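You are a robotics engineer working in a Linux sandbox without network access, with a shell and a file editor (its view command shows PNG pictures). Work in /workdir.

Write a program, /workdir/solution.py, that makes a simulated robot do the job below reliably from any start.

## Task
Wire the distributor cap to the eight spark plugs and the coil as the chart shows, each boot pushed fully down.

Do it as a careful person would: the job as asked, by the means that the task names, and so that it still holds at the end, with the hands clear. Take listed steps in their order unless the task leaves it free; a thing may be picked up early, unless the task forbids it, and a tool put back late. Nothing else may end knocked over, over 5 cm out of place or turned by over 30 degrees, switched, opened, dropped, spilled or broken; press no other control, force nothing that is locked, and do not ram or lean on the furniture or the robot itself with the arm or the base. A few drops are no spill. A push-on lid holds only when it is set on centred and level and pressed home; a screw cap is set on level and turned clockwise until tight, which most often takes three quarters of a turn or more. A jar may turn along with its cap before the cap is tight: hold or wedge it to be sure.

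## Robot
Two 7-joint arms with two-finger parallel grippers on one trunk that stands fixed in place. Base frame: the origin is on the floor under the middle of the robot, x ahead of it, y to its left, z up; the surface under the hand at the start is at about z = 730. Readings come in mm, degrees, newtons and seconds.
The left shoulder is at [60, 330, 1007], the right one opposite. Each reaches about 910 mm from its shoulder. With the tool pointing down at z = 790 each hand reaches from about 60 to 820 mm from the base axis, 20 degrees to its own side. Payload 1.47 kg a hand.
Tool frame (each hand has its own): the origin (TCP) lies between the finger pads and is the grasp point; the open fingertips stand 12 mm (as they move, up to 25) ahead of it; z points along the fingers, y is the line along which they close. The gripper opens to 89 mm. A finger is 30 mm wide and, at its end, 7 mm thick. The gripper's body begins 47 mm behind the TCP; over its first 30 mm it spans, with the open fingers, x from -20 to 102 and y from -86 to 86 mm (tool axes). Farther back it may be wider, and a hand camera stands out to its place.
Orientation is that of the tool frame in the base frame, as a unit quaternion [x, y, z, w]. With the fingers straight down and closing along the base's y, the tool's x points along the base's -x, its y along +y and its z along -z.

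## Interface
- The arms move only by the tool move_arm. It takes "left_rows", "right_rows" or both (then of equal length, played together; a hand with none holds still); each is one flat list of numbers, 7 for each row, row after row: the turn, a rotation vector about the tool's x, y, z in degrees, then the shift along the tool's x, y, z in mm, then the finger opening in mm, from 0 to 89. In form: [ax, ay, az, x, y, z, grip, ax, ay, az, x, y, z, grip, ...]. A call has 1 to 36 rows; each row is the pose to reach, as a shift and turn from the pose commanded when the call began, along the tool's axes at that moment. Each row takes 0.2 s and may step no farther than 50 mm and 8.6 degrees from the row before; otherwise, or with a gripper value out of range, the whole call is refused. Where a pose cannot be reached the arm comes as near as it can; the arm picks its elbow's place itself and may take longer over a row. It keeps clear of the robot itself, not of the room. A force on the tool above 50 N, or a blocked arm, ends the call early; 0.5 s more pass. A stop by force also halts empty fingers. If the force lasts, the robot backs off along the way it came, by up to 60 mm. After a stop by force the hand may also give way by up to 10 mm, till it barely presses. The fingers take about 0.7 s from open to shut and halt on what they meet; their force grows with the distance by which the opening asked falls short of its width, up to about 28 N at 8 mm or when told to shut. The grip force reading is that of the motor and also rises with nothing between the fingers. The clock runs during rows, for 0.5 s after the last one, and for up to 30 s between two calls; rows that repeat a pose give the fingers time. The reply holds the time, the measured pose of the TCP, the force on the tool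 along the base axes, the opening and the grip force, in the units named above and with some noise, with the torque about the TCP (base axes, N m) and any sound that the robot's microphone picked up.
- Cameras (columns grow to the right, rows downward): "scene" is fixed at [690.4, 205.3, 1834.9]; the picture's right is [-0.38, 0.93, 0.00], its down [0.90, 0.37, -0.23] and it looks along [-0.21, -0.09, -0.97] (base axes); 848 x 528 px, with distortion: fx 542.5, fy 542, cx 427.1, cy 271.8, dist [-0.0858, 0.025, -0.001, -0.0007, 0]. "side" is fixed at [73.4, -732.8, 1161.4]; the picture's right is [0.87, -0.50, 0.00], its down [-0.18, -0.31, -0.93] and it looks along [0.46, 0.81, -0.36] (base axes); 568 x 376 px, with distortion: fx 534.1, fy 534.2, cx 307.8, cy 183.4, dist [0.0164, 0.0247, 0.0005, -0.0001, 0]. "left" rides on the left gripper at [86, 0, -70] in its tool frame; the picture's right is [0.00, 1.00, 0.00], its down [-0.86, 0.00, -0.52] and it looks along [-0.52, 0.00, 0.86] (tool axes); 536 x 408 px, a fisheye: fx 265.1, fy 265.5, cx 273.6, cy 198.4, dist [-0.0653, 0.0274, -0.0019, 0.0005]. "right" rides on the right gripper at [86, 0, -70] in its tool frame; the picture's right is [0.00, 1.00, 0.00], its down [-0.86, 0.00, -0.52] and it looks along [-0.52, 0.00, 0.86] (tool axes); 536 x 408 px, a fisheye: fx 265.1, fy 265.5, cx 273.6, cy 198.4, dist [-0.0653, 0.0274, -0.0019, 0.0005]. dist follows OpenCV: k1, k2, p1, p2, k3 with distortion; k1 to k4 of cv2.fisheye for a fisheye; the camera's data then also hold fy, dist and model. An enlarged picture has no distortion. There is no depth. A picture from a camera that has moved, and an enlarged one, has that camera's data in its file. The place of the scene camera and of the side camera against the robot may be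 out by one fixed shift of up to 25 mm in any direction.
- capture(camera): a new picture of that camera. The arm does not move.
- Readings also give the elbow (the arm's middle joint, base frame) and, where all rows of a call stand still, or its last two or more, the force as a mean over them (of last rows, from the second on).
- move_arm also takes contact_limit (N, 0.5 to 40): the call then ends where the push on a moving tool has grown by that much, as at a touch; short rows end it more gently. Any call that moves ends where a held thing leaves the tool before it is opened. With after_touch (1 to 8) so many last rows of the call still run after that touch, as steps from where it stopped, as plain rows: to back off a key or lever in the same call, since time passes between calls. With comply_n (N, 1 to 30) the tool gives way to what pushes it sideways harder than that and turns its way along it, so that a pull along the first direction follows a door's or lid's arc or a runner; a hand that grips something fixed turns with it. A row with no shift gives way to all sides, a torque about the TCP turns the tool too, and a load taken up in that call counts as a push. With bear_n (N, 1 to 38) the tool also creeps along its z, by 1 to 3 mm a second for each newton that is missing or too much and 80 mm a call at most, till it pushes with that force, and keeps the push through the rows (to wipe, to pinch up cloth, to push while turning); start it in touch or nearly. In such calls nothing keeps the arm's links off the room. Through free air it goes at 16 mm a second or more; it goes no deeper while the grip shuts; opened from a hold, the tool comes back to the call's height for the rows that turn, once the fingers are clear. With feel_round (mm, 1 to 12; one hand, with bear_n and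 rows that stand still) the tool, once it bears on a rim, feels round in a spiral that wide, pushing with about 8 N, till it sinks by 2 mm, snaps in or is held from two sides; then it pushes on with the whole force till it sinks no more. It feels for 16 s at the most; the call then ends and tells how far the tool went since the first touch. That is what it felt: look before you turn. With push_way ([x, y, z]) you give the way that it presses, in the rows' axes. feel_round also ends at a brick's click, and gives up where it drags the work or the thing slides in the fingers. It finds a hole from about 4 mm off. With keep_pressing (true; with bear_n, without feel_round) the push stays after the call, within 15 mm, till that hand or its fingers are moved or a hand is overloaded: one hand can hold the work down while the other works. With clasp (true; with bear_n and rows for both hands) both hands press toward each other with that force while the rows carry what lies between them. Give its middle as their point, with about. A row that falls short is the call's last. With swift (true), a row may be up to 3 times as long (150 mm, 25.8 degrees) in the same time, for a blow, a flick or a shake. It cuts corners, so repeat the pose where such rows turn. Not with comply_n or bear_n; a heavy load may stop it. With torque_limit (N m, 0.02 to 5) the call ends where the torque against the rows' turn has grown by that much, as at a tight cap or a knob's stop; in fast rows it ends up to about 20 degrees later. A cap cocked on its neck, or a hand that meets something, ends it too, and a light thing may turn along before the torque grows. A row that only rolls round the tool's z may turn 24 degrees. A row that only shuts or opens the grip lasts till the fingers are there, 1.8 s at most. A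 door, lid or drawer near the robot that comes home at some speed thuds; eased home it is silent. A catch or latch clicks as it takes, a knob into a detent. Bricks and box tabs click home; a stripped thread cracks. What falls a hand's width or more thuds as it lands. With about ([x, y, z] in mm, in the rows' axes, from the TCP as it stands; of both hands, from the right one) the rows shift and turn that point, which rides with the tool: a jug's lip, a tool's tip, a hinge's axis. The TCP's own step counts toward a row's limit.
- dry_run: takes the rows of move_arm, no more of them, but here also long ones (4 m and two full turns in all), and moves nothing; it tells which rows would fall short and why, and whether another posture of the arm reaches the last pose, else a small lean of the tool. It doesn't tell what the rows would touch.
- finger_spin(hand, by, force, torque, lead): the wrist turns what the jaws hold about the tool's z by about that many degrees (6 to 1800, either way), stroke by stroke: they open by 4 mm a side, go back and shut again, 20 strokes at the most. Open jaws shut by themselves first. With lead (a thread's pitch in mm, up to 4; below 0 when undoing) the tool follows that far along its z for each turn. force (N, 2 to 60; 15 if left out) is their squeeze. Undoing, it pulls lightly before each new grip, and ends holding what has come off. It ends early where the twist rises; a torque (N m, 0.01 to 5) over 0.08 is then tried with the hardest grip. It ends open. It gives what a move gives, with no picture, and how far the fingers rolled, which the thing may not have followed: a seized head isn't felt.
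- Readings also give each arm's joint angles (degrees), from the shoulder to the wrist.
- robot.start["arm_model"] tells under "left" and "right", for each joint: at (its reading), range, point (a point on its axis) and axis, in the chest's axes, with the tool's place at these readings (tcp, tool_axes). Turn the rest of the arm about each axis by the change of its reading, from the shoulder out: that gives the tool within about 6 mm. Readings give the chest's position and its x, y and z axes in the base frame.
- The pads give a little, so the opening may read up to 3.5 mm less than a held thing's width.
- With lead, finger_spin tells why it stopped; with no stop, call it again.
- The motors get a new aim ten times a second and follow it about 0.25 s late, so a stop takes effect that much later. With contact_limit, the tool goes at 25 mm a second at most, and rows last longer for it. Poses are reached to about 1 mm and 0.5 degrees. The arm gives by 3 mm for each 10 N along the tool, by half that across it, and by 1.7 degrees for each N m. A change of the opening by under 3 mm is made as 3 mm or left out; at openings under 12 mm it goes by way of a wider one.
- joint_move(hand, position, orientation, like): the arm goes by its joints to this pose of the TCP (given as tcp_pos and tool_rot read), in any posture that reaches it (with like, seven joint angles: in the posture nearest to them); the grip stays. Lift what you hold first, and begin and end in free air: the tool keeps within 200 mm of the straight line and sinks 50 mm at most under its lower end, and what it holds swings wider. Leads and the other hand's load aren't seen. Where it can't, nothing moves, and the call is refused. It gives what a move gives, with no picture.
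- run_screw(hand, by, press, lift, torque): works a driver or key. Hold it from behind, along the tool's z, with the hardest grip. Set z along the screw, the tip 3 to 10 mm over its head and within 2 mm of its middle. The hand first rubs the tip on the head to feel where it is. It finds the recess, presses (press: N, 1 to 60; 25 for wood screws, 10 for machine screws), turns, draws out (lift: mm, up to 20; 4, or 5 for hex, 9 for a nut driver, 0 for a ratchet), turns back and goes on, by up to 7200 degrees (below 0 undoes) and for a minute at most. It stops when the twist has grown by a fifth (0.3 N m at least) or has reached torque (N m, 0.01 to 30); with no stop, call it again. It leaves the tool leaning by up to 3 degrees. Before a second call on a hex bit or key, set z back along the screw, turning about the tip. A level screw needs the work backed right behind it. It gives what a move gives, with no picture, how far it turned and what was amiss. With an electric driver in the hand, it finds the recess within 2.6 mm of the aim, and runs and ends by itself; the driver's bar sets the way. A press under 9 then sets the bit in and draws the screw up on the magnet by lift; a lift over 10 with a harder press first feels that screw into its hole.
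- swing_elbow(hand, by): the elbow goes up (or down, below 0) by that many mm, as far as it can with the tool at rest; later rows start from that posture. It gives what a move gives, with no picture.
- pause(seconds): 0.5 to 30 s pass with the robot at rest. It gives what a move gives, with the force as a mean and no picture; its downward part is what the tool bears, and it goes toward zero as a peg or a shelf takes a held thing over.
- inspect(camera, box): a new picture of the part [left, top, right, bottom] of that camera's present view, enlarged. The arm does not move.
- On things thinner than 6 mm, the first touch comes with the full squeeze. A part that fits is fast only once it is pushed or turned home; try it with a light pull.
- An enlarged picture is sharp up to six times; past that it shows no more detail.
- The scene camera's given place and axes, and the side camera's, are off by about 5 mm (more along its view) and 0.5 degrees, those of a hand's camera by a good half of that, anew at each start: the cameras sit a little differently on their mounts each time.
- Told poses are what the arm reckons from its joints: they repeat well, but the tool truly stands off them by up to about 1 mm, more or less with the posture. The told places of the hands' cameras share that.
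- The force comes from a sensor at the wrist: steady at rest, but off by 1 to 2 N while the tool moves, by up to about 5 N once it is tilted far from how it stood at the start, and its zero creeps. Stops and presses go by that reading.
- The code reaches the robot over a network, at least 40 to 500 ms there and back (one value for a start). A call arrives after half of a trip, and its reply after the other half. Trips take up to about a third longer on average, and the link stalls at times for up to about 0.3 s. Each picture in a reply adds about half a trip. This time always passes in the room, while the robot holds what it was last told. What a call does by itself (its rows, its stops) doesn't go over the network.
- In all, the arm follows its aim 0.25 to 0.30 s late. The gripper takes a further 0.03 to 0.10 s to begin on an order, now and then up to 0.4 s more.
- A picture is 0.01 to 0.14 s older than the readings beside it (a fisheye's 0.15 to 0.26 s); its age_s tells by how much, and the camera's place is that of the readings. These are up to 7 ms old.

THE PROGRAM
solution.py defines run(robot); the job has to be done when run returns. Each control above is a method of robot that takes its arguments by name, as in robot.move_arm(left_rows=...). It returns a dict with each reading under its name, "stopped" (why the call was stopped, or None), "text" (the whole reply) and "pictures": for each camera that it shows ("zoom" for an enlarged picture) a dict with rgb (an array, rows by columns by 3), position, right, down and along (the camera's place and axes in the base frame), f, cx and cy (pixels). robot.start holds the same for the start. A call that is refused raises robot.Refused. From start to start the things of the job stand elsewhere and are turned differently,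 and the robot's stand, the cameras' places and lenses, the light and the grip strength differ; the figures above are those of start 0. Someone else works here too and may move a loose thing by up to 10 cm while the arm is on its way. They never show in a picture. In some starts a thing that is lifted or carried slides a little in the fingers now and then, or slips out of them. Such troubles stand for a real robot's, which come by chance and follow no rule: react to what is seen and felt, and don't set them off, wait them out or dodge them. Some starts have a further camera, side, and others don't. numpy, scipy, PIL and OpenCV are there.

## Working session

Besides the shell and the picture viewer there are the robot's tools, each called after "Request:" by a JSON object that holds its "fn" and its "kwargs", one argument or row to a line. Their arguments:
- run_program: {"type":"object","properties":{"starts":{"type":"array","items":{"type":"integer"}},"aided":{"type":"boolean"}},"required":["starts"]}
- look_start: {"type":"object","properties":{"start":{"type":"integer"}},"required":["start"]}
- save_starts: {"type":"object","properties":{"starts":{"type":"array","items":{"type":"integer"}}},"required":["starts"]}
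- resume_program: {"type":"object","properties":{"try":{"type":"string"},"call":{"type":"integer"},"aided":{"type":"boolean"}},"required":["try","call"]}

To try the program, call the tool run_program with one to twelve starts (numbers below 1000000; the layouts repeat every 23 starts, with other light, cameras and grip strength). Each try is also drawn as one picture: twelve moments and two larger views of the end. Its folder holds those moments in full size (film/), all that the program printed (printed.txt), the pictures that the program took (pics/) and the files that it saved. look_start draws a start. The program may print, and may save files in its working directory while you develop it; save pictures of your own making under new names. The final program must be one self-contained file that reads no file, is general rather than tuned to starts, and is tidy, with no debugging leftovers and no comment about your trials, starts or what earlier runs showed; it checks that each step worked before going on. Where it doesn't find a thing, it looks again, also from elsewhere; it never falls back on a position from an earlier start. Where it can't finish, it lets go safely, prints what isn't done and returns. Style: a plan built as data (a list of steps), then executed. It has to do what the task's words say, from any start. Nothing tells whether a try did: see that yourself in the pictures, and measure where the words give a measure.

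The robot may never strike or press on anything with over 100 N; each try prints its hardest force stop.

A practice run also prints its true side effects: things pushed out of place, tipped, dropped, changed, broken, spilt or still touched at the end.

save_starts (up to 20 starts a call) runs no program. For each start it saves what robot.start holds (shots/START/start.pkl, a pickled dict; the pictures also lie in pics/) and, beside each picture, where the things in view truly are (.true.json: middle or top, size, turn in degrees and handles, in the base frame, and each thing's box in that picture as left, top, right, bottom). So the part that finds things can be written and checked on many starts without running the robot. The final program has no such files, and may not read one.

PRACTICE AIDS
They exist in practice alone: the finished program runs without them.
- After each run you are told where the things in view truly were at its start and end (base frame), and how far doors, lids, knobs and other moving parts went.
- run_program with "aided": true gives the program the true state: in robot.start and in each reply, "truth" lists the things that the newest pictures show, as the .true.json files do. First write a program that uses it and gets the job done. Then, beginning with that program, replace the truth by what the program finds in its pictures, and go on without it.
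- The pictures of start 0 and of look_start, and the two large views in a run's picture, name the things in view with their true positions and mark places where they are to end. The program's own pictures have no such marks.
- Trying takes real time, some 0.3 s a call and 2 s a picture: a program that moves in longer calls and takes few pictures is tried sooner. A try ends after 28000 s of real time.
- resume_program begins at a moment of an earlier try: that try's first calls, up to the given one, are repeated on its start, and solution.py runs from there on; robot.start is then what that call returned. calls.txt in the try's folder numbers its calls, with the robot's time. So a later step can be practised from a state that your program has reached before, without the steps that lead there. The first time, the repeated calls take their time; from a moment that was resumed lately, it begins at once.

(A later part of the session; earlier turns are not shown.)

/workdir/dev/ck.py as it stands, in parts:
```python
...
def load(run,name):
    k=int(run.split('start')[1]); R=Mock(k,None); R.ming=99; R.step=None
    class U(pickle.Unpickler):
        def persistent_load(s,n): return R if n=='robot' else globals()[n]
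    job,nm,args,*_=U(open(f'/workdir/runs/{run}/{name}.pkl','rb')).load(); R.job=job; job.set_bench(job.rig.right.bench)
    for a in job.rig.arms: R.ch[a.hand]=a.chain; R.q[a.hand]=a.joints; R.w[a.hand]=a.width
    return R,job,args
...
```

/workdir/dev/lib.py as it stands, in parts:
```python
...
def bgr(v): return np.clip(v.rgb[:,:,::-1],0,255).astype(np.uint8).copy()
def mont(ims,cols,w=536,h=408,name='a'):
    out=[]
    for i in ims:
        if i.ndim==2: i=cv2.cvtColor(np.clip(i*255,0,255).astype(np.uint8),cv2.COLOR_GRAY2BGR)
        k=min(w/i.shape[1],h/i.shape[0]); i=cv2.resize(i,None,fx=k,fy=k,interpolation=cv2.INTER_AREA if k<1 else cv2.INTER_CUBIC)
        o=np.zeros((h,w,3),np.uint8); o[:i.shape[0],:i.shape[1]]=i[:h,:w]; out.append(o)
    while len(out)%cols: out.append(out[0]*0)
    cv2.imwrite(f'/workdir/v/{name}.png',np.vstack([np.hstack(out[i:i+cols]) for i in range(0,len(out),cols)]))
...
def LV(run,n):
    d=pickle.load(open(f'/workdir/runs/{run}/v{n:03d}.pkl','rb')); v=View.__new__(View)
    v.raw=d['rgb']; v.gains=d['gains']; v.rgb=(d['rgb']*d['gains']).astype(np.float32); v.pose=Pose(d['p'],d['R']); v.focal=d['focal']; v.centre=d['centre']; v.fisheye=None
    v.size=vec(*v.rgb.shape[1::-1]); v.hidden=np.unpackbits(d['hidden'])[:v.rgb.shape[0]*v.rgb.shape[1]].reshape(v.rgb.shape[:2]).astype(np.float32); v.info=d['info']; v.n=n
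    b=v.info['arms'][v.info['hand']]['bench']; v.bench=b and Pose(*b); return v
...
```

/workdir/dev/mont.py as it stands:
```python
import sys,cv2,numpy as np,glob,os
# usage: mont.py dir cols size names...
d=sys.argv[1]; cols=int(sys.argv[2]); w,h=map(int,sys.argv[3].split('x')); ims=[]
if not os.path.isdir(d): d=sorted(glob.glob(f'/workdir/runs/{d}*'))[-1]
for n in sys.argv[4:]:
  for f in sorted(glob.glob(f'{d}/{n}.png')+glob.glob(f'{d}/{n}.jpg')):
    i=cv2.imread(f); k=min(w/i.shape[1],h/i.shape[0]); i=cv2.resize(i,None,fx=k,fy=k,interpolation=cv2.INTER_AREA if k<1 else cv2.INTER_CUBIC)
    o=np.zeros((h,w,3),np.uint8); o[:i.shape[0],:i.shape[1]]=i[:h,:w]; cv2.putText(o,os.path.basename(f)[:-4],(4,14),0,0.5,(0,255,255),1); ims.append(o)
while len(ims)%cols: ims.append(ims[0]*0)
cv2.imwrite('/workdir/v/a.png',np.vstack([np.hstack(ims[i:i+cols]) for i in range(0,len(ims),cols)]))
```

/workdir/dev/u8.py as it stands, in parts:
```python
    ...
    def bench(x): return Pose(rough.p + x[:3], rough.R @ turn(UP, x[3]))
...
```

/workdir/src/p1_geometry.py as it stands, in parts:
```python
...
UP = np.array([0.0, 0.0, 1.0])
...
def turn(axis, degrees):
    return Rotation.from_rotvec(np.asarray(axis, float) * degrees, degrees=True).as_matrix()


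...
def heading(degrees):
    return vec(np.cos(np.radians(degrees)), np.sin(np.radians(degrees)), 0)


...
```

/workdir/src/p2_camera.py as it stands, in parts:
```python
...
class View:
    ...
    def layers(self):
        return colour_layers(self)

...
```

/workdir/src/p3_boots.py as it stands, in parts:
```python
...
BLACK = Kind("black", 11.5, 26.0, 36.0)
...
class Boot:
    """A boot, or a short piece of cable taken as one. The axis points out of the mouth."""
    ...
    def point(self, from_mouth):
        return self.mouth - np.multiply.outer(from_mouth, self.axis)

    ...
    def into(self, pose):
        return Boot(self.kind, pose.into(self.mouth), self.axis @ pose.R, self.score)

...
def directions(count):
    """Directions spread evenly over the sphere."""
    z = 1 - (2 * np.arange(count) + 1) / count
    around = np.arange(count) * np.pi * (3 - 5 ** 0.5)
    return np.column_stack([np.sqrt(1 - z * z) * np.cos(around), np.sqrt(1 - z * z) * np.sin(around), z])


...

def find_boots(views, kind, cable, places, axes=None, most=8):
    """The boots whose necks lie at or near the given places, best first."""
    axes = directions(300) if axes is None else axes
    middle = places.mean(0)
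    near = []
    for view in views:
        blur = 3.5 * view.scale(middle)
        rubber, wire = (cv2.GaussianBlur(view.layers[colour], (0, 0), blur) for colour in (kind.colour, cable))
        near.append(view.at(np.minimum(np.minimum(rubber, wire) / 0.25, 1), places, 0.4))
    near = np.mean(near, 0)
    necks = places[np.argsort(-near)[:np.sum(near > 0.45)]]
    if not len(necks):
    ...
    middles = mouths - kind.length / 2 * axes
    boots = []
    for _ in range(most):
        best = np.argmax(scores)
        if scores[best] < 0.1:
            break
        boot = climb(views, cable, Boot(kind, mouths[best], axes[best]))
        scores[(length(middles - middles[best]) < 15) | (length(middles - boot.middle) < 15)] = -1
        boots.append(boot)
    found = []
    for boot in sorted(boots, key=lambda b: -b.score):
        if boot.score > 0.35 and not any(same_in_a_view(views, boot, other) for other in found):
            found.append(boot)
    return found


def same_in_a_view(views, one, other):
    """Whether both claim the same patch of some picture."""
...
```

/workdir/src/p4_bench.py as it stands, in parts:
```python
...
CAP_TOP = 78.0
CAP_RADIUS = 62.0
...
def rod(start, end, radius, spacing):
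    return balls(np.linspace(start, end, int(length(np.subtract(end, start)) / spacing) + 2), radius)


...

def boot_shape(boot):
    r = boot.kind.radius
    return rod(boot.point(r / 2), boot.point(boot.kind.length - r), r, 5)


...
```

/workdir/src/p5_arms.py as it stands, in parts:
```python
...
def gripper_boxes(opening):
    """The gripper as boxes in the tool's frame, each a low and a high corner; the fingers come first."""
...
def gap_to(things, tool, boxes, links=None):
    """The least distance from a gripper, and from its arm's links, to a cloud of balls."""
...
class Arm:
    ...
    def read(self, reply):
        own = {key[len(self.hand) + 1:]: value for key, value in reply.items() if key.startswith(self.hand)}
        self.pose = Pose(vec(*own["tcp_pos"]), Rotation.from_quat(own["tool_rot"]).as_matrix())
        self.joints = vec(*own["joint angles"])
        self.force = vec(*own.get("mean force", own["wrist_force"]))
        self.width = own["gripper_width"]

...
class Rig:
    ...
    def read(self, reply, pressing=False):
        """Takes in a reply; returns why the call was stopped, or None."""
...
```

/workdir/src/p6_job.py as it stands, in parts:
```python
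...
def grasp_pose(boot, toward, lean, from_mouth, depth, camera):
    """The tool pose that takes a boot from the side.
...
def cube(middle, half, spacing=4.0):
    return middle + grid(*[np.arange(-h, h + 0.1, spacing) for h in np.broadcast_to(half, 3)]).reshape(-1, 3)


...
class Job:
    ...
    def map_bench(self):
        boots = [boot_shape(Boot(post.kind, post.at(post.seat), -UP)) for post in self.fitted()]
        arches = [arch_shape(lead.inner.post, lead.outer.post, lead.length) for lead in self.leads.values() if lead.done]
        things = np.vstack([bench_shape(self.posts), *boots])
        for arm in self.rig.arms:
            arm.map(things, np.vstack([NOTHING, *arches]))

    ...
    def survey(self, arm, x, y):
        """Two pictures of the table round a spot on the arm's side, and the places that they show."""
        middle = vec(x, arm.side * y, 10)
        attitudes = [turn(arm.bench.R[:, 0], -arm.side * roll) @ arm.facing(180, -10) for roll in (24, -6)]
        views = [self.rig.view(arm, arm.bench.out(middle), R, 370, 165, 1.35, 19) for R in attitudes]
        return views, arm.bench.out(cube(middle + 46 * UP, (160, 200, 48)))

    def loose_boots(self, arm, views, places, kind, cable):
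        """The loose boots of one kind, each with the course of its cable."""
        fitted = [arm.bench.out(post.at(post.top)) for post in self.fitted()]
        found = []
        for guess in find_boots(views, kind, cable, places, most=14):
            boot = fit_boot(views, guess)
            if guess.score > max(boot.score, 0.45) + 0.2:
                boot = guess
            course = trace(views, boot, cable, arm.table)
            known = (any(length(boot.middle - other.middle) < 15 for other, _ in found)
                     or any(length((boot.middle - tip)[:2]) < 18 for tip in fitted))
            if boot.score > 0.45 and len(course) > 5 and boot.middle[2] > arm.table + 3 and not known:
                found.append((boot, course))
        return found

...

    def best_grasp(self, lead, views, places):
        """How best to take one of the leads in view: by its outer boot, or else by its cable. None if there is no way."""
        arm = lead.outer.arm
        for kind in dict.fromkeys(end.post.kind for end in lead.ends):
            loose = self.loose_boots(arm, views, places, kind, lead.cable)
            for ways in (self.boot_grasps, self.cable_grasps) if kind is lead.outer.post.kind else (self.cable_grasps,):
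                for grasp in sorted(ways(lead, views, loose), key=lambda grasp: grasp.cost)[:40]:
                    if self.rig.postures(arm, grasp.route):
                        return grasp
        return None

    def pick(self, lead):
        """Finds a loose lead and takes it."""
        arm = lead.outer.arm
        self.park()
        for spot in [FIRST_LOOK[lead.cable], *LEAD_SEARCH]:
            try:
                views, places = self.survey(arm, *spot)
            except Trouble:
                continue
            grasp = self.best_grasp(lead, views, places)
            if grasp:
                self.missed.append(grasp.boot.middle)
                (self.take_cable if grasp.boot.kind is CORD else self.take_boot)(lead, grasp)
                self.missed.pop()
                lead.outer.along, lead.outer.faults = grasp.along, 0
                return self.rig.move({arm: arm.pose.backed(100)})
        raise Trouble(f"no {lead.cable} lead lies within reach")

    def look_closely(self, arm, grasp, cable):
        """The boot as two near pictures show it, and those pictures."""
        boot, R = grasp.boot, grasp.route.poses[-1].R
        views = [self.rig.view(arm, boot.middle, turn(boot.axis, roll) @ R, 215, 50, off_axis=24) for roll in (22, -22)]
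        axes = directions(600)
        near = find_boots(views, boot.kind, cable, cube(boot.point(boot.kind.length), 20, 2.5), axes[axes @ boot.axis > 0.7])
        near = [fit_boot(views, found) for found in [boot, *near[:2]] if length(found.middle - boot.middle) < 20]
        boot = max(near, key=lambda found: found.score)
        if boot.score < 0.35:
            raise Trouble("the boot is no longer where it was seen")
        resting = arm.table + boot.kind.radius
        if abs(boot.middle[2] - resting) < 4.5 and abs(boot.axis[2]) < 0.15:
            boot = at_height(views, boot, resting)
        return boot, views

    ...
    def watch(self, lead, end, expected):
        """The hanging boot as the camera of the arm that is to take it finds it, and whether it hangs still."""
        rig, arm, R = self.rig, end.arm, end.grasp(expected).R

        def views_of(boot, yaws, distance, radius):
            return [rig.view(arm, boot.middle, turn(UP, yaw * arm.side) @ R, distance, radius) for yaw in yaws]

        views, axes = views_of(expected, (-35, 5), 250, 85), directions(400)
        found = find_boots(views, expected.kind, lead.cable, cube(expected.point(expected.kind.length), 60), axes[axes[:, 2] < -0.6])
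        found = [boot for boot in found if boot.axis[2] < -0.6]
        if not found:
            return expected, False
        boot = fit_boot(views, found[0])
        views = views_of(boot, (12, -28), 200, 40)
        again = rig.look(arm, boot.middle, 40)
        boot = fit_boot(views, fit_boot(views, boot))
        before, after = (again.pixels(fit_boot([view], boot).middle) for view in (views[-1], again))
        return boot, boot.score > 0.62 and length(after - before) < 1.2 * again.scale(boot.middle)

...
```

View /workdir/v/a.png

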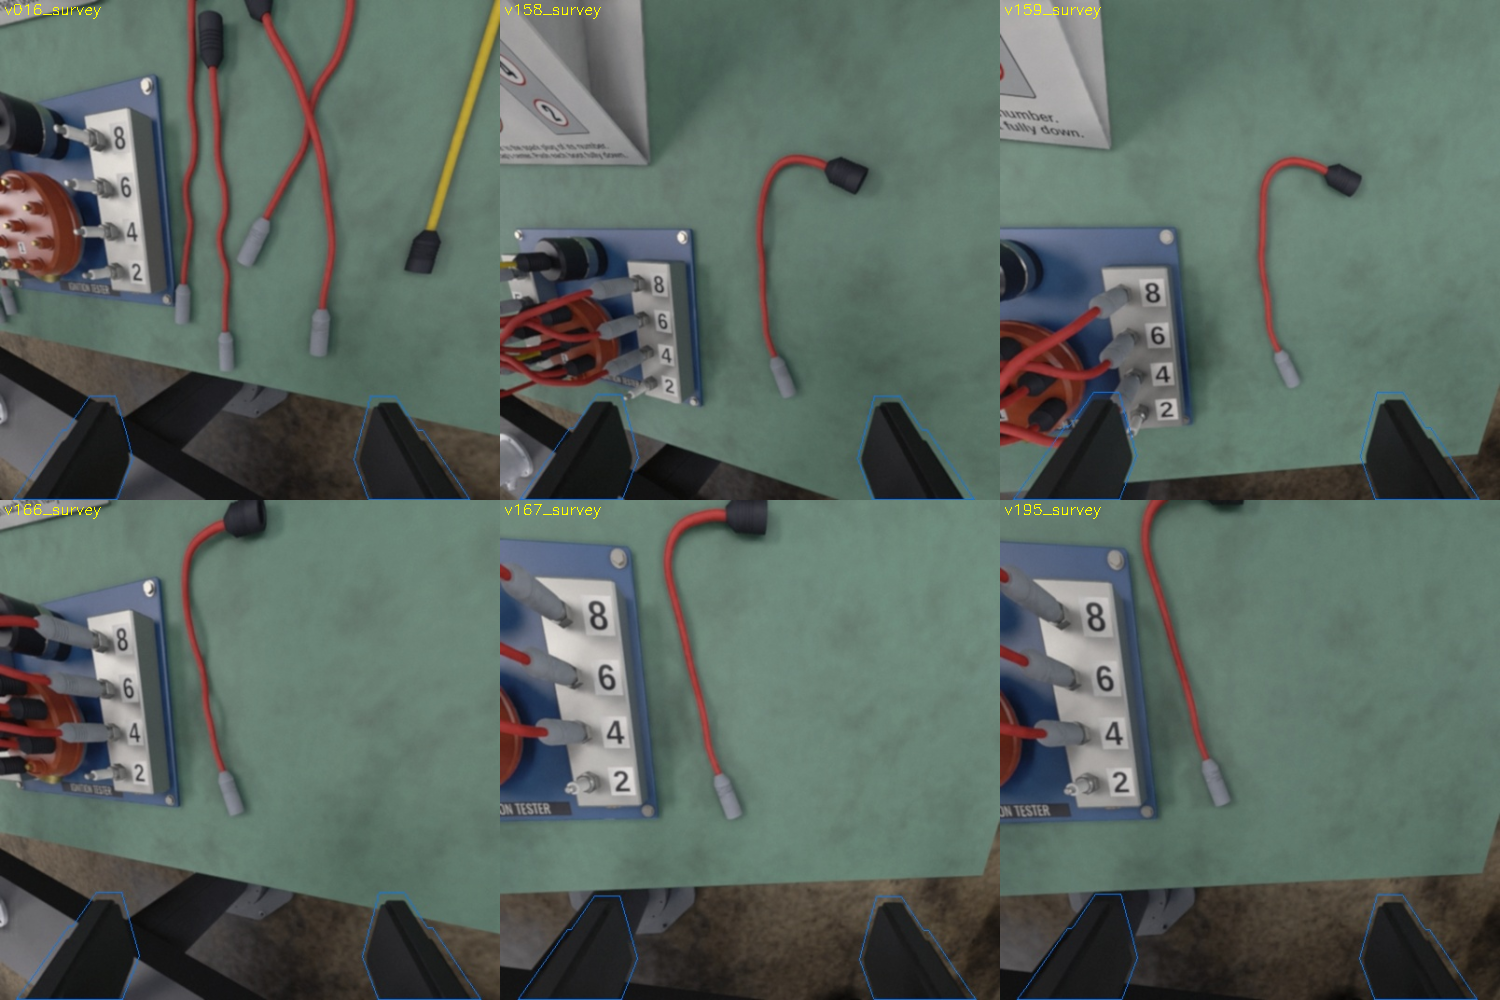

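```bash
cd /workdir; python3 - <<'E'
p='src/p3_boots.py'; s=open(p).read()
s=s.replace('''def find_boots(views, kind, cable, places, axes=None, most=8):
    """The boots whose necks lie at or near the given places, best first."""
    axes = directions(300) if axes is None else axes
    middle''','''def boots_among(views, kind, cable, places, axes, most=8):
    """The most boot-like things whose necks lie at or near the given places."""
    middle''')
s=s.replace('''        boots.append(boot)
    found = []
''','''        boots.append(boot)
    return boots


def find_boots(views, kind, cable, regions, axes=directions(300)):
    """The boots whose necks lie in these regions, best first."""
    boots = [boot for places in regions if len(places) for boot in boots_among(views, kind, cable, places, axes)]
    found = []
''')
open(p,'w').write(s)
p='src/p4_bench.py'; s=open(p).read()
s=s.replace('''def boot_shape(boot):''','''def lying_places(places):
    """Of these places, those where a boot may lie beside the bench and those where it may lie on it."""
    x, y, z = places.T
    on_plate = (abs(x - 30) < 115) & (abs(y) < 165)
    near = (abs(x - 30) < 180) & (abs(y) < 230)
    inside = (abs(x - 17) < 92) & (abs(abs(y) - 129) < 30) & (z < 48) | (np.hypot(x, y) < CAP_RADIUS) & (z < CAP_TOP)
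    beside = ~on_plate & (z < 36)
    return places[beside], places[near & ~beside & ~inside]


def boot_shape(boot):''')
open(p,'w').write(s)
p='src/p6_job.py'; s=open(p).read()
s=s.replace('''and the places that they show."""''','''and the regions that they show."""''')
s=s.replace("return views, arm.bench.out(cube(middle + 46 * UP, (160, 200, 48)))","return views, [arm.bench.out(places) for places in lying_places(cube(middle + 46 * UP, (160, 200, 48)))]")
s=s.replace("def loose_boots(self, arm, views, places, kind, cable)","def loose_boots(self, arm, views, regions, kind, cable)").replace("find_boots(views, kind, cable, places, most=14)","find_boots(views, kind, cable, regions)")
s=s.replace("def best_grasp(self, lead, views, places)","def best_grasp(self, lead, views, regions)").replace("self.loose_boots(arm, views, places, kind","self.loose_boots(arm, views, regions, kind")
s=s.replace("views, places = self.survey","views, regions = self.survey").replace("self.best_grasp(lead, views, places)","self.best_grasp(lead, views, regions)")
s=s.replace("cube(boot.point(boot.kind.length), 20, 2.5), axes","[cube(boot.point(boot.kind.length), 20, 2.5)], axes").replace("cube(expected.point(expected.kind.length), 60), axes","[cube(expected.point(expected.kind.length), 60)], axes")
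open(p,'w').write(s)
E
grep -n "point(.*kind.length)" src/*.py | cut -c1-170
cat > dev/y2.py <<'E'
"""replay loose_boots on the first survey of every pick"""
exec(open('/workdir/dev/lib.py').read())
import re,io
def loadck(f):
    class U(pickle.Unpickler):
        def persistent_load(s,n): return None if n=='robot' else globals()[n]
    job,nm,args,calls,n,step=U(open(f,'rb')).load(); job.map_bench(); return job,args,n
if __name__=='__main__':
  for run in sys.argv[1:]:
    out=[]; t=time.time()
    for f in sorted(glob.glob(f'/workdir/runs/{run}/ck*_pick.pkl')):
        job,(lead,),n=loadck(f); arm=lead.outer.arm; V=[LV(run,n+1),LV(run,n+2)]; m=arm.bench.into(V[0].info['target'])
        regions=[arm.bench.out(p) for p in lying_places(cube(m+46*UP,(160,200,48)))]
        L=job.loose_boots(arm,V,regions,lead.outer.post.kind,lead.cable)
        want=2 if lead.cable=='yellow' else 4-sum(l.done and l.cable=='red' and l.outer.arm.side==arm.side for l in job.leads.values())
        out.append('.' if len(L)==want else '\n   n%d %s want %d: %s'%(n+1,lead.outer.post.name,want,[(arm.bench.into(b.middle).round().astype(int).tolist(),round(b.score,2),len(c)) for b,c in L]))
    print(run,'%.0fs'%(time.time()-t),''.join(out),flush=True)
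E
(python3 dev/y2.py 015_start{1,2,5,14,15,16} > /tmp/a &  python3 dev/y2.py 015_start{17,18,19,20,21,22} > /tmp/b; wait; cat /tmp/a /tmp/b)
```

```text
src/p3_boots.py:229:    neck = boot.point(boot.kind.length)
src/p3_boots.py:244:    ways, way, points = directions(3000), -boot.axis, [boot.point(boot.kind.length)]
src/p6_job.py:326:        near = find_boots(views, boot.kind, cable, [cube(boot.point(boot.kind.length), 20, 2.5)], axes[axes @ boot.axis > 0.7])
src/p6_job.py:429:            return Boot(free.post.kind, arm.held.out(pose).point(arm.held.kind.length) + sag - free.post.kind.length * UP, -UP)
src/p6_job.py:454:        found = find_boots(views, expected.kind, lead.cable, [cube(expected.point(expected.kind.length), 60)], axes[axes[:, 2] < -0.6])
015_start1 7s .........
015_start2 8s .
   n29 plug 3 want 4: [([-131, 242, 9], 0.74, 27), ([-152, 354, 9], 0.61, 27), ([-118, 182, 20], 0.6, 27)].........
015_start5 10s ..............
015_start14 11s ..................
015_start15 9s ................
015_start16 5s ..........
015_start17 6s 
   n16 plug 6 want 4: [([-94, -262, 12], 0.91, 6), ([-103, -202, 12], 0.9, 27)]........
015_start18 6s ..........
015_start19 12s ..................
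015_start20 8s ...........
015_start21 6s .........
015_start22 7s .............
```

```bash
cd /workdir; grep -A14 "look 17 " runs/015_start17/log.txt | cut -c20-150; cat > dev/y3.py <<'E'
exec(open('/workdir/dev/lib.py').read())
ims=[]
for run,n in(('015_start17',16),('015_start17',17),('015_start2',29),('015_start2',30)):
    v=LV(run,n); ims+=[bgr(v),np.clip(np.dstack([v.layers['black'],v.layers['grey'],v.layers['red']])*255,0,255).astype(np.uint8)]
mont(ims,4,450,450)
E
python3 dev/y3.py
```

```text
 look 17 survey right
 > best_grasp
 > loose_boots right red
   found grey mid [ -64.8 -325.1   11.8] ax [-1.   -0.02 -0.03] s 0.93
   found grey mid [ -94.7 -262.1   12.2] ax [-1.    0.01  0.  ] s 0.93
   found grey mid [-103.3 -203.    12.5] ax [-1.    0.04  0.01] s 0.92
   found grey mid [ -53.1 -327.3   30.5] ax [-0.66 -0.08  0.75] s 0.43
   found grey mid [ -93.6 -189.7   -8.5] ax [-0.6   0.45 -0.66] s 0.40
   found grey mid [ -78.  -272.9   33.5] ax [-0.45 -0.33  0.83] s 0.38
   fit [16, 17] grey mid [ -64.2 -325.    11.6] ax [-1.   -0.01 -0.  ] s 0.90 moved [ 0.6 -0.   0.4] 1.3
   fit [16, 17] grey mid [ -93.3 -262.    11.6] ax [-1.    0.02 -0.01] s 0.91 moved [ 1.4 -0.2 -0.8] 0.6
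   fit [16, 17] grey mid [-102.7 -202.4   12.1] ax [-1.    0.05 -0.02] s 0.90 moved [ 0.9  0.7 -1.2] 1.8
   fit [16, 17] grey mid [ -64.4 -326.    14.7] ax [-0.97 -0.08  0.24] s 0.64 moved [-18.4   6.  -29. ] 34.4
   fit [16, 17] grey mid [ -99.1 -196.2    2.5] ax [-0.65  0.44 -0.62] s 0.44 moved [-8.2 -4.7 12. ] 3.5
   fit [16, 17] grey mid [ -85.1 -267.6   22.7] ax [-0.44 -0.39  0.81] s 0.37 moved [ -5.8   5.4 -11.4] 3.6
```

View /workdir/v/a.png

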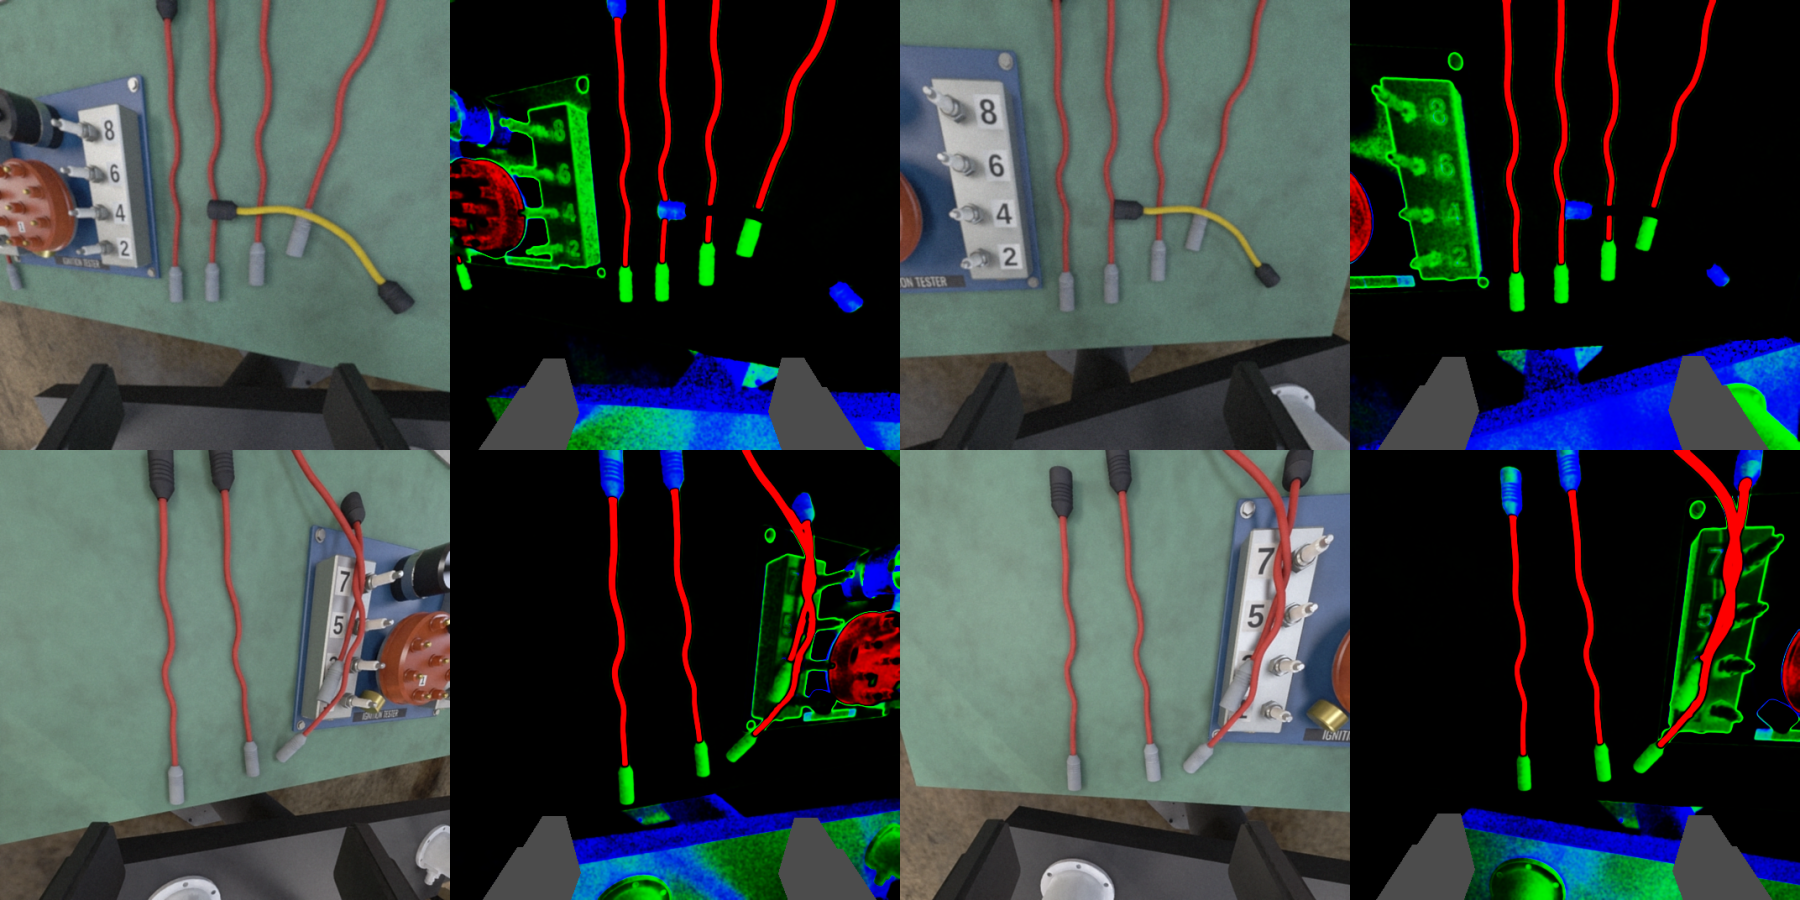

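```bash
cd /workdir; f=runs/015_start2/log.txt; n=$(grep -n "TROUBLE" $f | head -1 | cut -d: -f1); sed -n "$((n-42)),$((n+36))p" $f | grep -v "> choose\|> park\|found" | sed 's/r *[0-9]* c/c/;s/moved.*//' | cut -c8-150; grep -n "TROUBLE\|< watch\|> lay_down\|TRUTH" $f | sed -n '/TROUBLE/,$p' | head -40 | grep -v TRUTH | cut -c1-150
```

```text
c 644   move_arm l p[385 321 760] q[ 21  11 -22 142  14  47   8] F[0 0 0] w34.7 n9 
c 645   move_arm l p[385 321 760] q[ 21  11 -22 142  14  47   8] F[1 0 0] w13.3 n1 
c 646   move_arm l p[416 332 854] q[ 20   3 -24 132   7  64  12] F[0 0 0] w13.3 n10 
c 646 > catch plug 1 tower 1
c 646 > hang plug 1 tower 1
c 647   move_arm l p[ 312  345 1190] q[ 44 -57 -38 118   1  97 -66] F[ 1 -1  0] w13.3 n22 
c 648   move_arm l p[ 336  155 1190] q[ 50 -46 -22 125  11  77 -54] F[ 1 -1  0] w13.3 n10 
c 648 > watch tower 1
c 649   move_arm r p[ 275  -33 1100] q[ -1 -68  37 144  48  64 155] F[1 0 0] w26.0 n27 
c 650   move_arm r p[ 275  -34 1099] q[ -1 -67  37 145  48  64 155] F[1 0 0] w88.7 n1 
c 651     TRUTH held left mid [-2.62  0.   23.28] true [-1.03  0.83 21.56]
c 651 look 120 watch right
c 652   joint_move r p[ 251   30 1099] q[  38  -29   33  127  -18   65 -107] F[1 0 0] w88.7 n0 
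c 653     TRUTH held left mid [-2.62  0.   23.28] true [-0.89  0.84 21.53]
c 653 look 121 watch right
c 653   fit [120, 121] black mid [-138.7   46.8  259.1] ax [-0.64  0.09 -0.77] s 0.84 
c 654   move_arm r p[ 267   54 1089] q[ 32 -20  39 120 -23  68 -97] F[1 0 0] w88.7 n2 
c 655     TRUTH held left mid [-2.62  0.   23.28] true [-2.07  0.71 21.02]
c 655 look 122 watch right
c 656   move_arm r p[ 277   15 1090] q[  52  -38   10  143  -13   44 -145] F[1 0 0] w88.7 n8 
c 657     TRUTH held left mid [-2.62  0.   23.28] true [-1.03  0.83 21.56]
c 657 look 123 watch right
c 658     TRUTH held left mid [-2.62  0.   23.28] true [-1.03  0.83 21.56]
c 658 look 124 watch right
c 658   fit [122, 123] black mid [-139.3   47.1  260.2] ax [-0.61  0.11 -0.79] s 0.86 
c 658   fit [122, 123] black mid [-139.3   47.1  260.2] ax [-0.61  0.11 -0.79] s 0.86 
c 658   fit [123] black mid [-137.3   48.3  258.8] ax [-0.57  0.11 -0.81] s 1.00 
c 658   fit [124] black mid [-137.3   48.3  258.7] ax [-0.57  0.11 -0.81] s 1.00 
c 658 < watch black mid [-139.3   47.1  260.2] ax [-0.61  0.11 -0.79] s 0.86 True
c 659   move_arm r p[ 322   34 1080] q[  49   -9    1  110    8   76 -138] F[ 1 -1  0] w49.9 n9 
c 660   move_arm r p[ 319   44 1011] q[  50   -7    2  119    8   65 -139] F[1 0 0] w49.9 n4 
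c 661   move_arm r p[ 319   44 1011] q[  50   -7    2  119    8   65 -139] F[1 0 0] w0.0 n1 
c 662   move_arm r p[ 319   44 1011] q[  50   -7    2  119    8   65 -139] F[1 0 0] w32.9 n1 
c 663   move_arm r p[ 323   35 1080] q[  49   -9    2  109    8   76 -138] F[1 0 0] w32.9 n4 
c 663 TROUBLE in catch the right fingers closed to 0 mm
c 663 > retreat
c 663 > catch plug 1 tower 1
c 664   joint_move r p[ 400 -431 1080] q[ 20 -28 -28 121 -13  84  -4] F[ 1 -1  0] w32.9 n0 
c 664 > hang plug 1 tower 1
c 665   move_arm l p[ 330  194 1189] q[ 48 -49 -25 126  10  81 -56] F[ 1 -1  0] w13.3 n2 
c 665 > watch tower 1
c 666   joint_move r p[ 269    5 1098] q[ -9 -70  44 140  56  68 155] F[1 0 0] w32.9 n0 
c 667   move_arm r p[ 269    6 1099] q[ -9 -70  44 140  56  68 155] F[1 0 0] w88.3 n1 
c 668     TRUTH held left mid [-2.62  0.   23.28] true [-0.66  0.18 20.85]
c 668 look 125 watch right
c 669   joint_move r p[ 245   69 1100] q[  38  -21   36  120  -23   67 -101] F[1 0 0] w88.3 n0 
c 670     TRUTH held left mid [-2.62  0.   23.28] true [-0.66  0.18 20.85]
c 670 look 126 watch right
c 670   fit [125, 126] black mid [-135.    91.6  256.6] ax [-0.59  0.07 -0.8 ] s 0.91 
c 671   move_arm r p[ 265   99 1087] q[ 34  -9  43 112 -30  72 -89] F[1 0 0] w88.3 n2 
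c 672     TRUTH held left mid [-2.62  0.   23.28] true [-0.71  0.08 20.94]
c 672 look 127 watch right
c 673   move_arm r p[ 274   59 1087] q[  49  -30   16  137  -14   42 -141] F[1 0 0] w88.3 n8 
c 674     TRUTH held left mid [-2.62  0.   23.28] true [-0.75  0.26 20.79]
c 674 look 128 watch right
c 675     TRUTH held left mid [-2.62  0.   23.28] true [-0.75  0.26 20.79]
c 675 look 129 watch right
c 675   fit [127, 128] black mid [-136.7   91.2  257.9] ax [-0.62  0.07 -0.78] s 0.90 
c 675   fit [127, 128] black mid [-136.7   91.2  257.9] ax [-0.62  0.07 -0.78] s 0.90 
c 675   fit [128] black mid [-133.8   92.7  256.1] ax [-0.56  0.09 -0.82] s 1.00 
c 675   fit [129] black mid [-133.9   93.4  256.1] ax [-0.56  0.09 -0.82] s 1.00 
c 675 < watch black mid [-136.7   91.2  257.9] ax [-0.62  0.07 -0.78] s 0.90 True
c 676   move_arm r p[ 321   83 1078] q[  45    0   10   99    6   79 -133] F[1 0 0] w49.6 n9 
c 677   move_arm r p[ 316   89 1008] q[  45    1   11  110    6   68 -133] F[ 1 -1  0] w49.6 n4 
c 678   move_arm r p[ 316   89 1008] q[  45    1   11  110    6   67 -133] F[1 0 0] w0.0 n1 
1299:1239.0 r 2528 c 663 TROUBLE in catch the right fingers closed to 0 mm
1332:1264.6 r 2582 c 675 < watch black mid [-136.7   91.2  257.9] ax [-0.62  0.07 -0.78] s 0.90 True
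1338:1275.5 r 2603 c 680 TROUBLE in catch the right fingers closed to 0 mm
1372:1304.7 r 2662 c 692 < watch black mid [-131.3   14.2  257.1] ax [-0.6   0.04 -0.8 ] s 0.86 True
1378:1315.8 r 2684 c 697 TROUBLE in catch the right fingers closed to 0 mm
1415:1348.2 r 2750 c 711 < watch black mid [-107.1   53.7  255.7] ax [-0.63  0.02 -0.77] s 0.89 True
1424:1355.9 r 2763 c 715 TROUBLE in check_grip the boot for tower 1 sits 5 mm off in the fingers
1425:1355.9 r 2763 c 715 TROUBLE in catch the boot for tower 1 sits 5 mm off in the fingers
1431:1361.0 r 2773 c 718 > lay_down plug 1
1514:1446.4 r 2914 c 754 < watch black mid [-171.    62.9  263.7] ax [-0.63  0.04 -0.78] s 0.83 True
```

```bash
cd /workdir; f=runs/015_start2/log.txt; sed -n "1416,1431p;1514,1545p" $f | grep -v "held left" | sed 's/r *[0-9]* c/c/;s/moved.*//; s/q\[[^]]*\]//g' | cut -c8-150 | head -44; python3 dev/mont.py runs/015_start2 4 400x400 'v115_*' v120_watch f124_fit 'v140_*' 'v14[12]_*' 'v15[12]_*'
```

```text
c 712   move_arm r p[ 361   37 1075]  F[0 0 0] w49.6 n8 
c 713   move_arm r p[ 351   50 1005]  F[1 0 0] w49.6 n4 
c 714   move_arm r p[ 351   50 1006]  F[1 0 0] w15.5 n1 
c 714 > check_grip tower 1
c 715     TRUTH held right mid [-6.34  0.   21.02] true [-11.26  -0.94  28.76]
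c 715 look 140 check_grip right
c 715   neck_shift 5.0
c 715 TROUBLE in check_grip the boot for tower 1 sits 5 mm off in the fingers
c 715 TROUBLE in catch the boot for tower 1 sits 5 mm off in the fingers
c 715 > retreat
c 715 > undo_catch
c 716   move_arm l p[ 360  156 1190]  F[ 0 -1 -1] w13.3 r p[ 351   50 1006]  F[1 0 0] w15.5 n1 
c 717   move_arm r p[ 351   50 1006]  F[1 0 0] w49.6 n1 
c 718   move_arm r p[ 360   36 1074]  F[1 0 0] w49.6 n4 
c 718 > lay_down plug 1
c 754 < watch black mid [-171.    62.9  263.7] ax [-0.63  0.04 -0.78] s 0.83 True
c 755   move_arm r p[ 295   38 1082]  F[1 0 0] w49.6 n8 
c 756   move_arm r p[ 287   52 1013]  F[1 0 0] w49.6 n4 
c 757   move_arm r p[ 287   52 1013]  F[1 0 0] w16.4 n1 
c 757 > check_grip tower 1
c 758     TRUTH held right mid [-5.29  0.   20.93] true [-13.92   0.86  23.92]
c 758 look 151 check_grip right
c 758   neck_shift 0.0
c 758 > fit_inner
c 758 > carry
c 759   move_arm l p[396 182 984]  F[ 1 -2  0] w13.3 r p[361  22 984]  F[1 0 0] w16.4 n10 
c 759 > carry
c 760   move_arm l p[399 173 880]  F[ 1 -1  0] w13.3 r p[371  23 879]  F[1 0 0] w16.4 n10 
c 760 > fit tower 1
c 760 > check_grip tower 1
c 761     TRUTH held right mid [-5.29  0.   20.93] true [-14.54   0.94  24.72]
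c 761 look 152 check_grip right
c 761   neck_shift 0.0
c 762   move_arm r p[401  28 871]  F[1 0 0] w20.8 n2 
c 762 > enter tower 1
c 763   move_arm r p[400  26 863]  F[1 0 0] w22.9 n1 
c 764   move_arm r p[400  26 858]  F[1 0 0] w22.9 n5 stopped in row 5 (right hand): the force on the tool changed by as much as was asked; the 
c 765   move_arm r p[400  26 862]  F[ 1  0 -1] w22.9 n1 
c 766   move_arm r p[398  27 862]  F[1 0 0] w22.9 n1 
c 767   move_arm r p[399  26 858]  F[1 0 0] w22.9 n5 stopped in row 5 (right hand): the force on the tool changed by as much as was asked; the 
c 768   move_arm r p[399  26 862]  F[1 0 0] w22.9 n1 
c 769   move_arm r p[403  27 862]  F[1 0 0] w22.9 n1 
c 770   move_arm r p[403  27 858]  F[0 0 0] w22.9 n5 stopped in row 5 (right hand): the force on the tool changed by as much as was asked; the 
c 771   move_arm r p[403  27 862]  F[ 1  0 -1] w22.9 n1 
```

View /workdir/v/a.png

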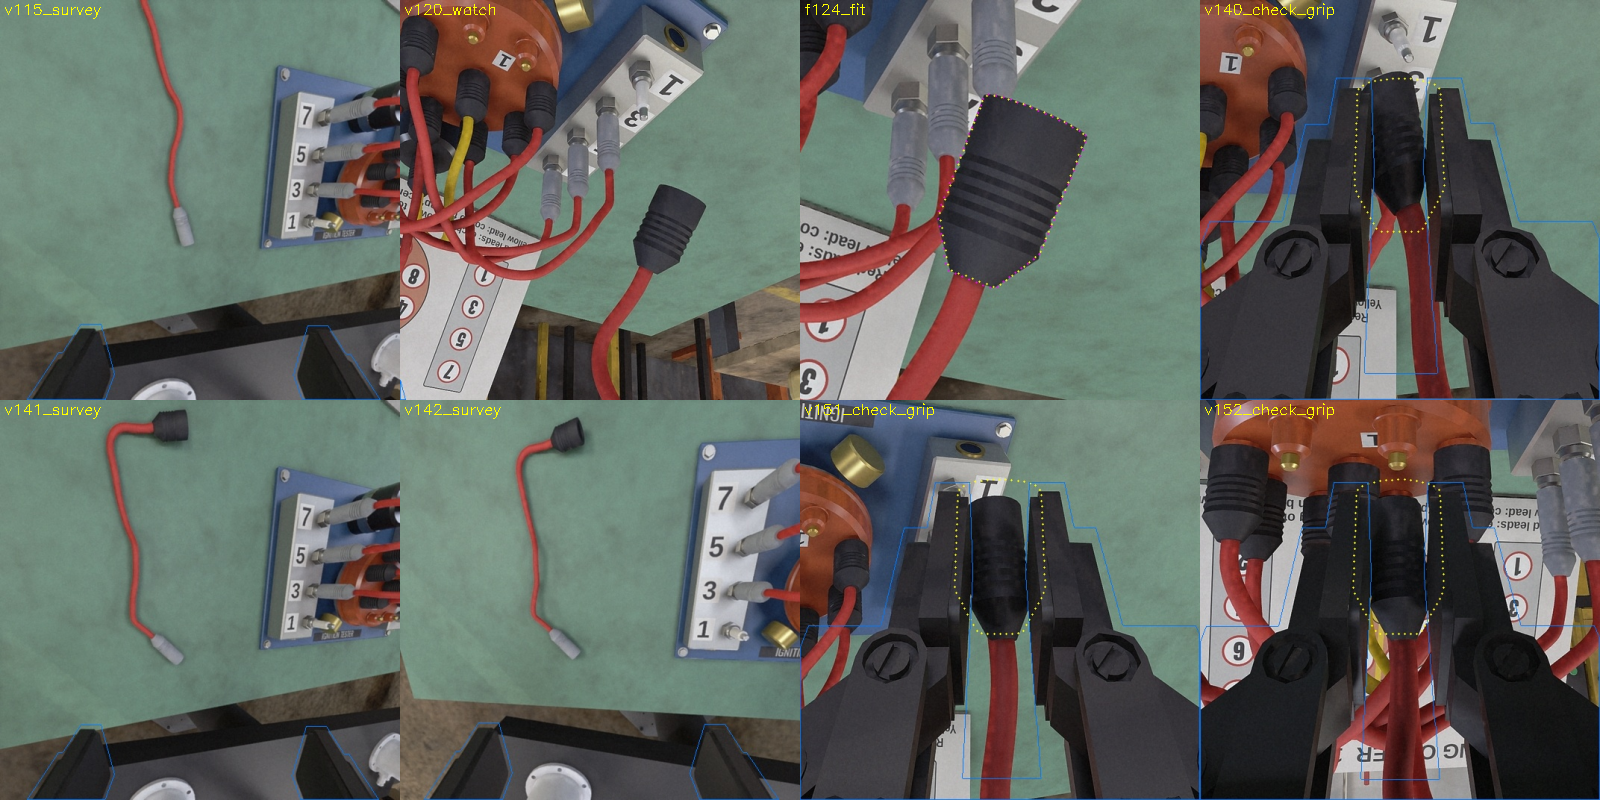

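```bash
cd /workdir; grep "< watch" runs/015_*/log.txt | sed 's/runs.015_//; s/.log.txt.*c *\([0-9]*\) < watch/ \1/' | awk '{s=$0; sub(/.*ax \[/,"",s); sub(/\].*/,"",s); split(s,a," "); if (a[3]>-0.985 || $NF=="False") print}' | cut -c1-110; cat > dev/y3.py <<'E'
exec(open('/workdir/dev/lib.py').read())
for tilt in (0,10,20,30,38,50):
    b=Boot(BLACK,np.zeros(3),turn((0,1,0),tilt)@-UP); k=b.point(50); cable=rod(k,k+130*UP,3.5,5)
    print(tilt,b.axis,[(c,round(gap_to(cable,grasp_pose(b,heading(c),55,12,-2,-1),gripper_boxes(50)))) for c in (0,15,30,45,60,75,90)])
E
python3 dev/y3.py; grep -h "TRUTH held" runs/015_*/log.txt | sed 's/.*mid \[\(.*\)\] true \[\([^]]*\)\].*/\1 \2/' | awk '$1<-4{dx=$4-$1; dz=$6-$3; printf "%d\n", dx+100.5}' | sort -n | uniq -c | awk '{printf "%d:%d ",$2-100,$1}'
```

```text
start14 478 black mid [-130.3  -31.2  245.9] ax [-0.33  0.05 -0.94] s 0.24 False
start14 930 black mid [-122.   -29.3  245.8] ax [-0.47 -0.08 -0.88] s 0.66 True
start15 822 black mid [-87.8 -44.2 218.9] ax [-0.1   0.07 -0.99] s 0.24 False
start16 59 black mid [-113.   -59.4  239.5] ax [ 0.09 -0.04 -1.  ] s 0.74 False
start17 229 black mid [-118.  -115.9  221.6] ax [-0.01  0.19 -0.98] s 0.92 True
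start19 941 black mid [-88.2 -59.3 260.2] ax [ 0.56 -0.22 -0.79] s 0.85 True
start2 456 black mid [-122.5   31.2  242. ] ax [-0.17 -0.07 -0.98] s 0.24 False
start2 658 black mid [-139.3   47.1  260.2] ax [-0.61  0.11 -0.79] s 0.86 True
start2 675 black mid [-136.7   91.2  257.9] ax [-0.62  0.07 -0.78] s 0.90 True
start2 692 black mid [-131.3   14.2  257.1] ax [-0.6   0.04 -0.8 ] s 0.86 True
start2 711 black mid [-107.1   53.7  255.7] ax [-0.63  0.02 -0.77] s 0.89 True
start2 754 black mid [-171.    62.9  263.7] ax [-0.63  0.04 -0.78] s 0.83 True
start5 715 black mid [-113.   -50.6  231.5] ax [ 0.11  0.15 -0.98] s 0.75 True
0 [ 0.  0. -1.] [(0, 14), (15, 14), (30, 14), (45, 14), (60, 14), (75, 14), (90, 14)]
10 [-0.17  0.   -0.98] [(0, 0), (15, 0), (30, 2), (45, 4), (60, 7), (75, 11), (90, 14)]
20 [-0.34  0.   -0.94] [(0, -13), (15, -12), (30, -6), (45, -1), (60, 5), (75, 11), (90, 17)]
30 [-0.5   0.   -0.87] [(0, -9), (15, -8), (30, -4), (45, 2), (60, 9), (75, 14), (90, 19)]
38 [-0.62  0.   -0.79] [(0, -23), (15, -19), (30, -12), (45, -4), (60, 5), (75, 13), (90, 18)]
50 [-0.77  0.   -0.64] [(0, -36), (15, -24), (30, -13), (45, -4), (60, 3), (75, 11), (90, 15)]
-9:2 -5:1 -3:2 -2:3 -1:12 0:59 1:64 2:9 
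```

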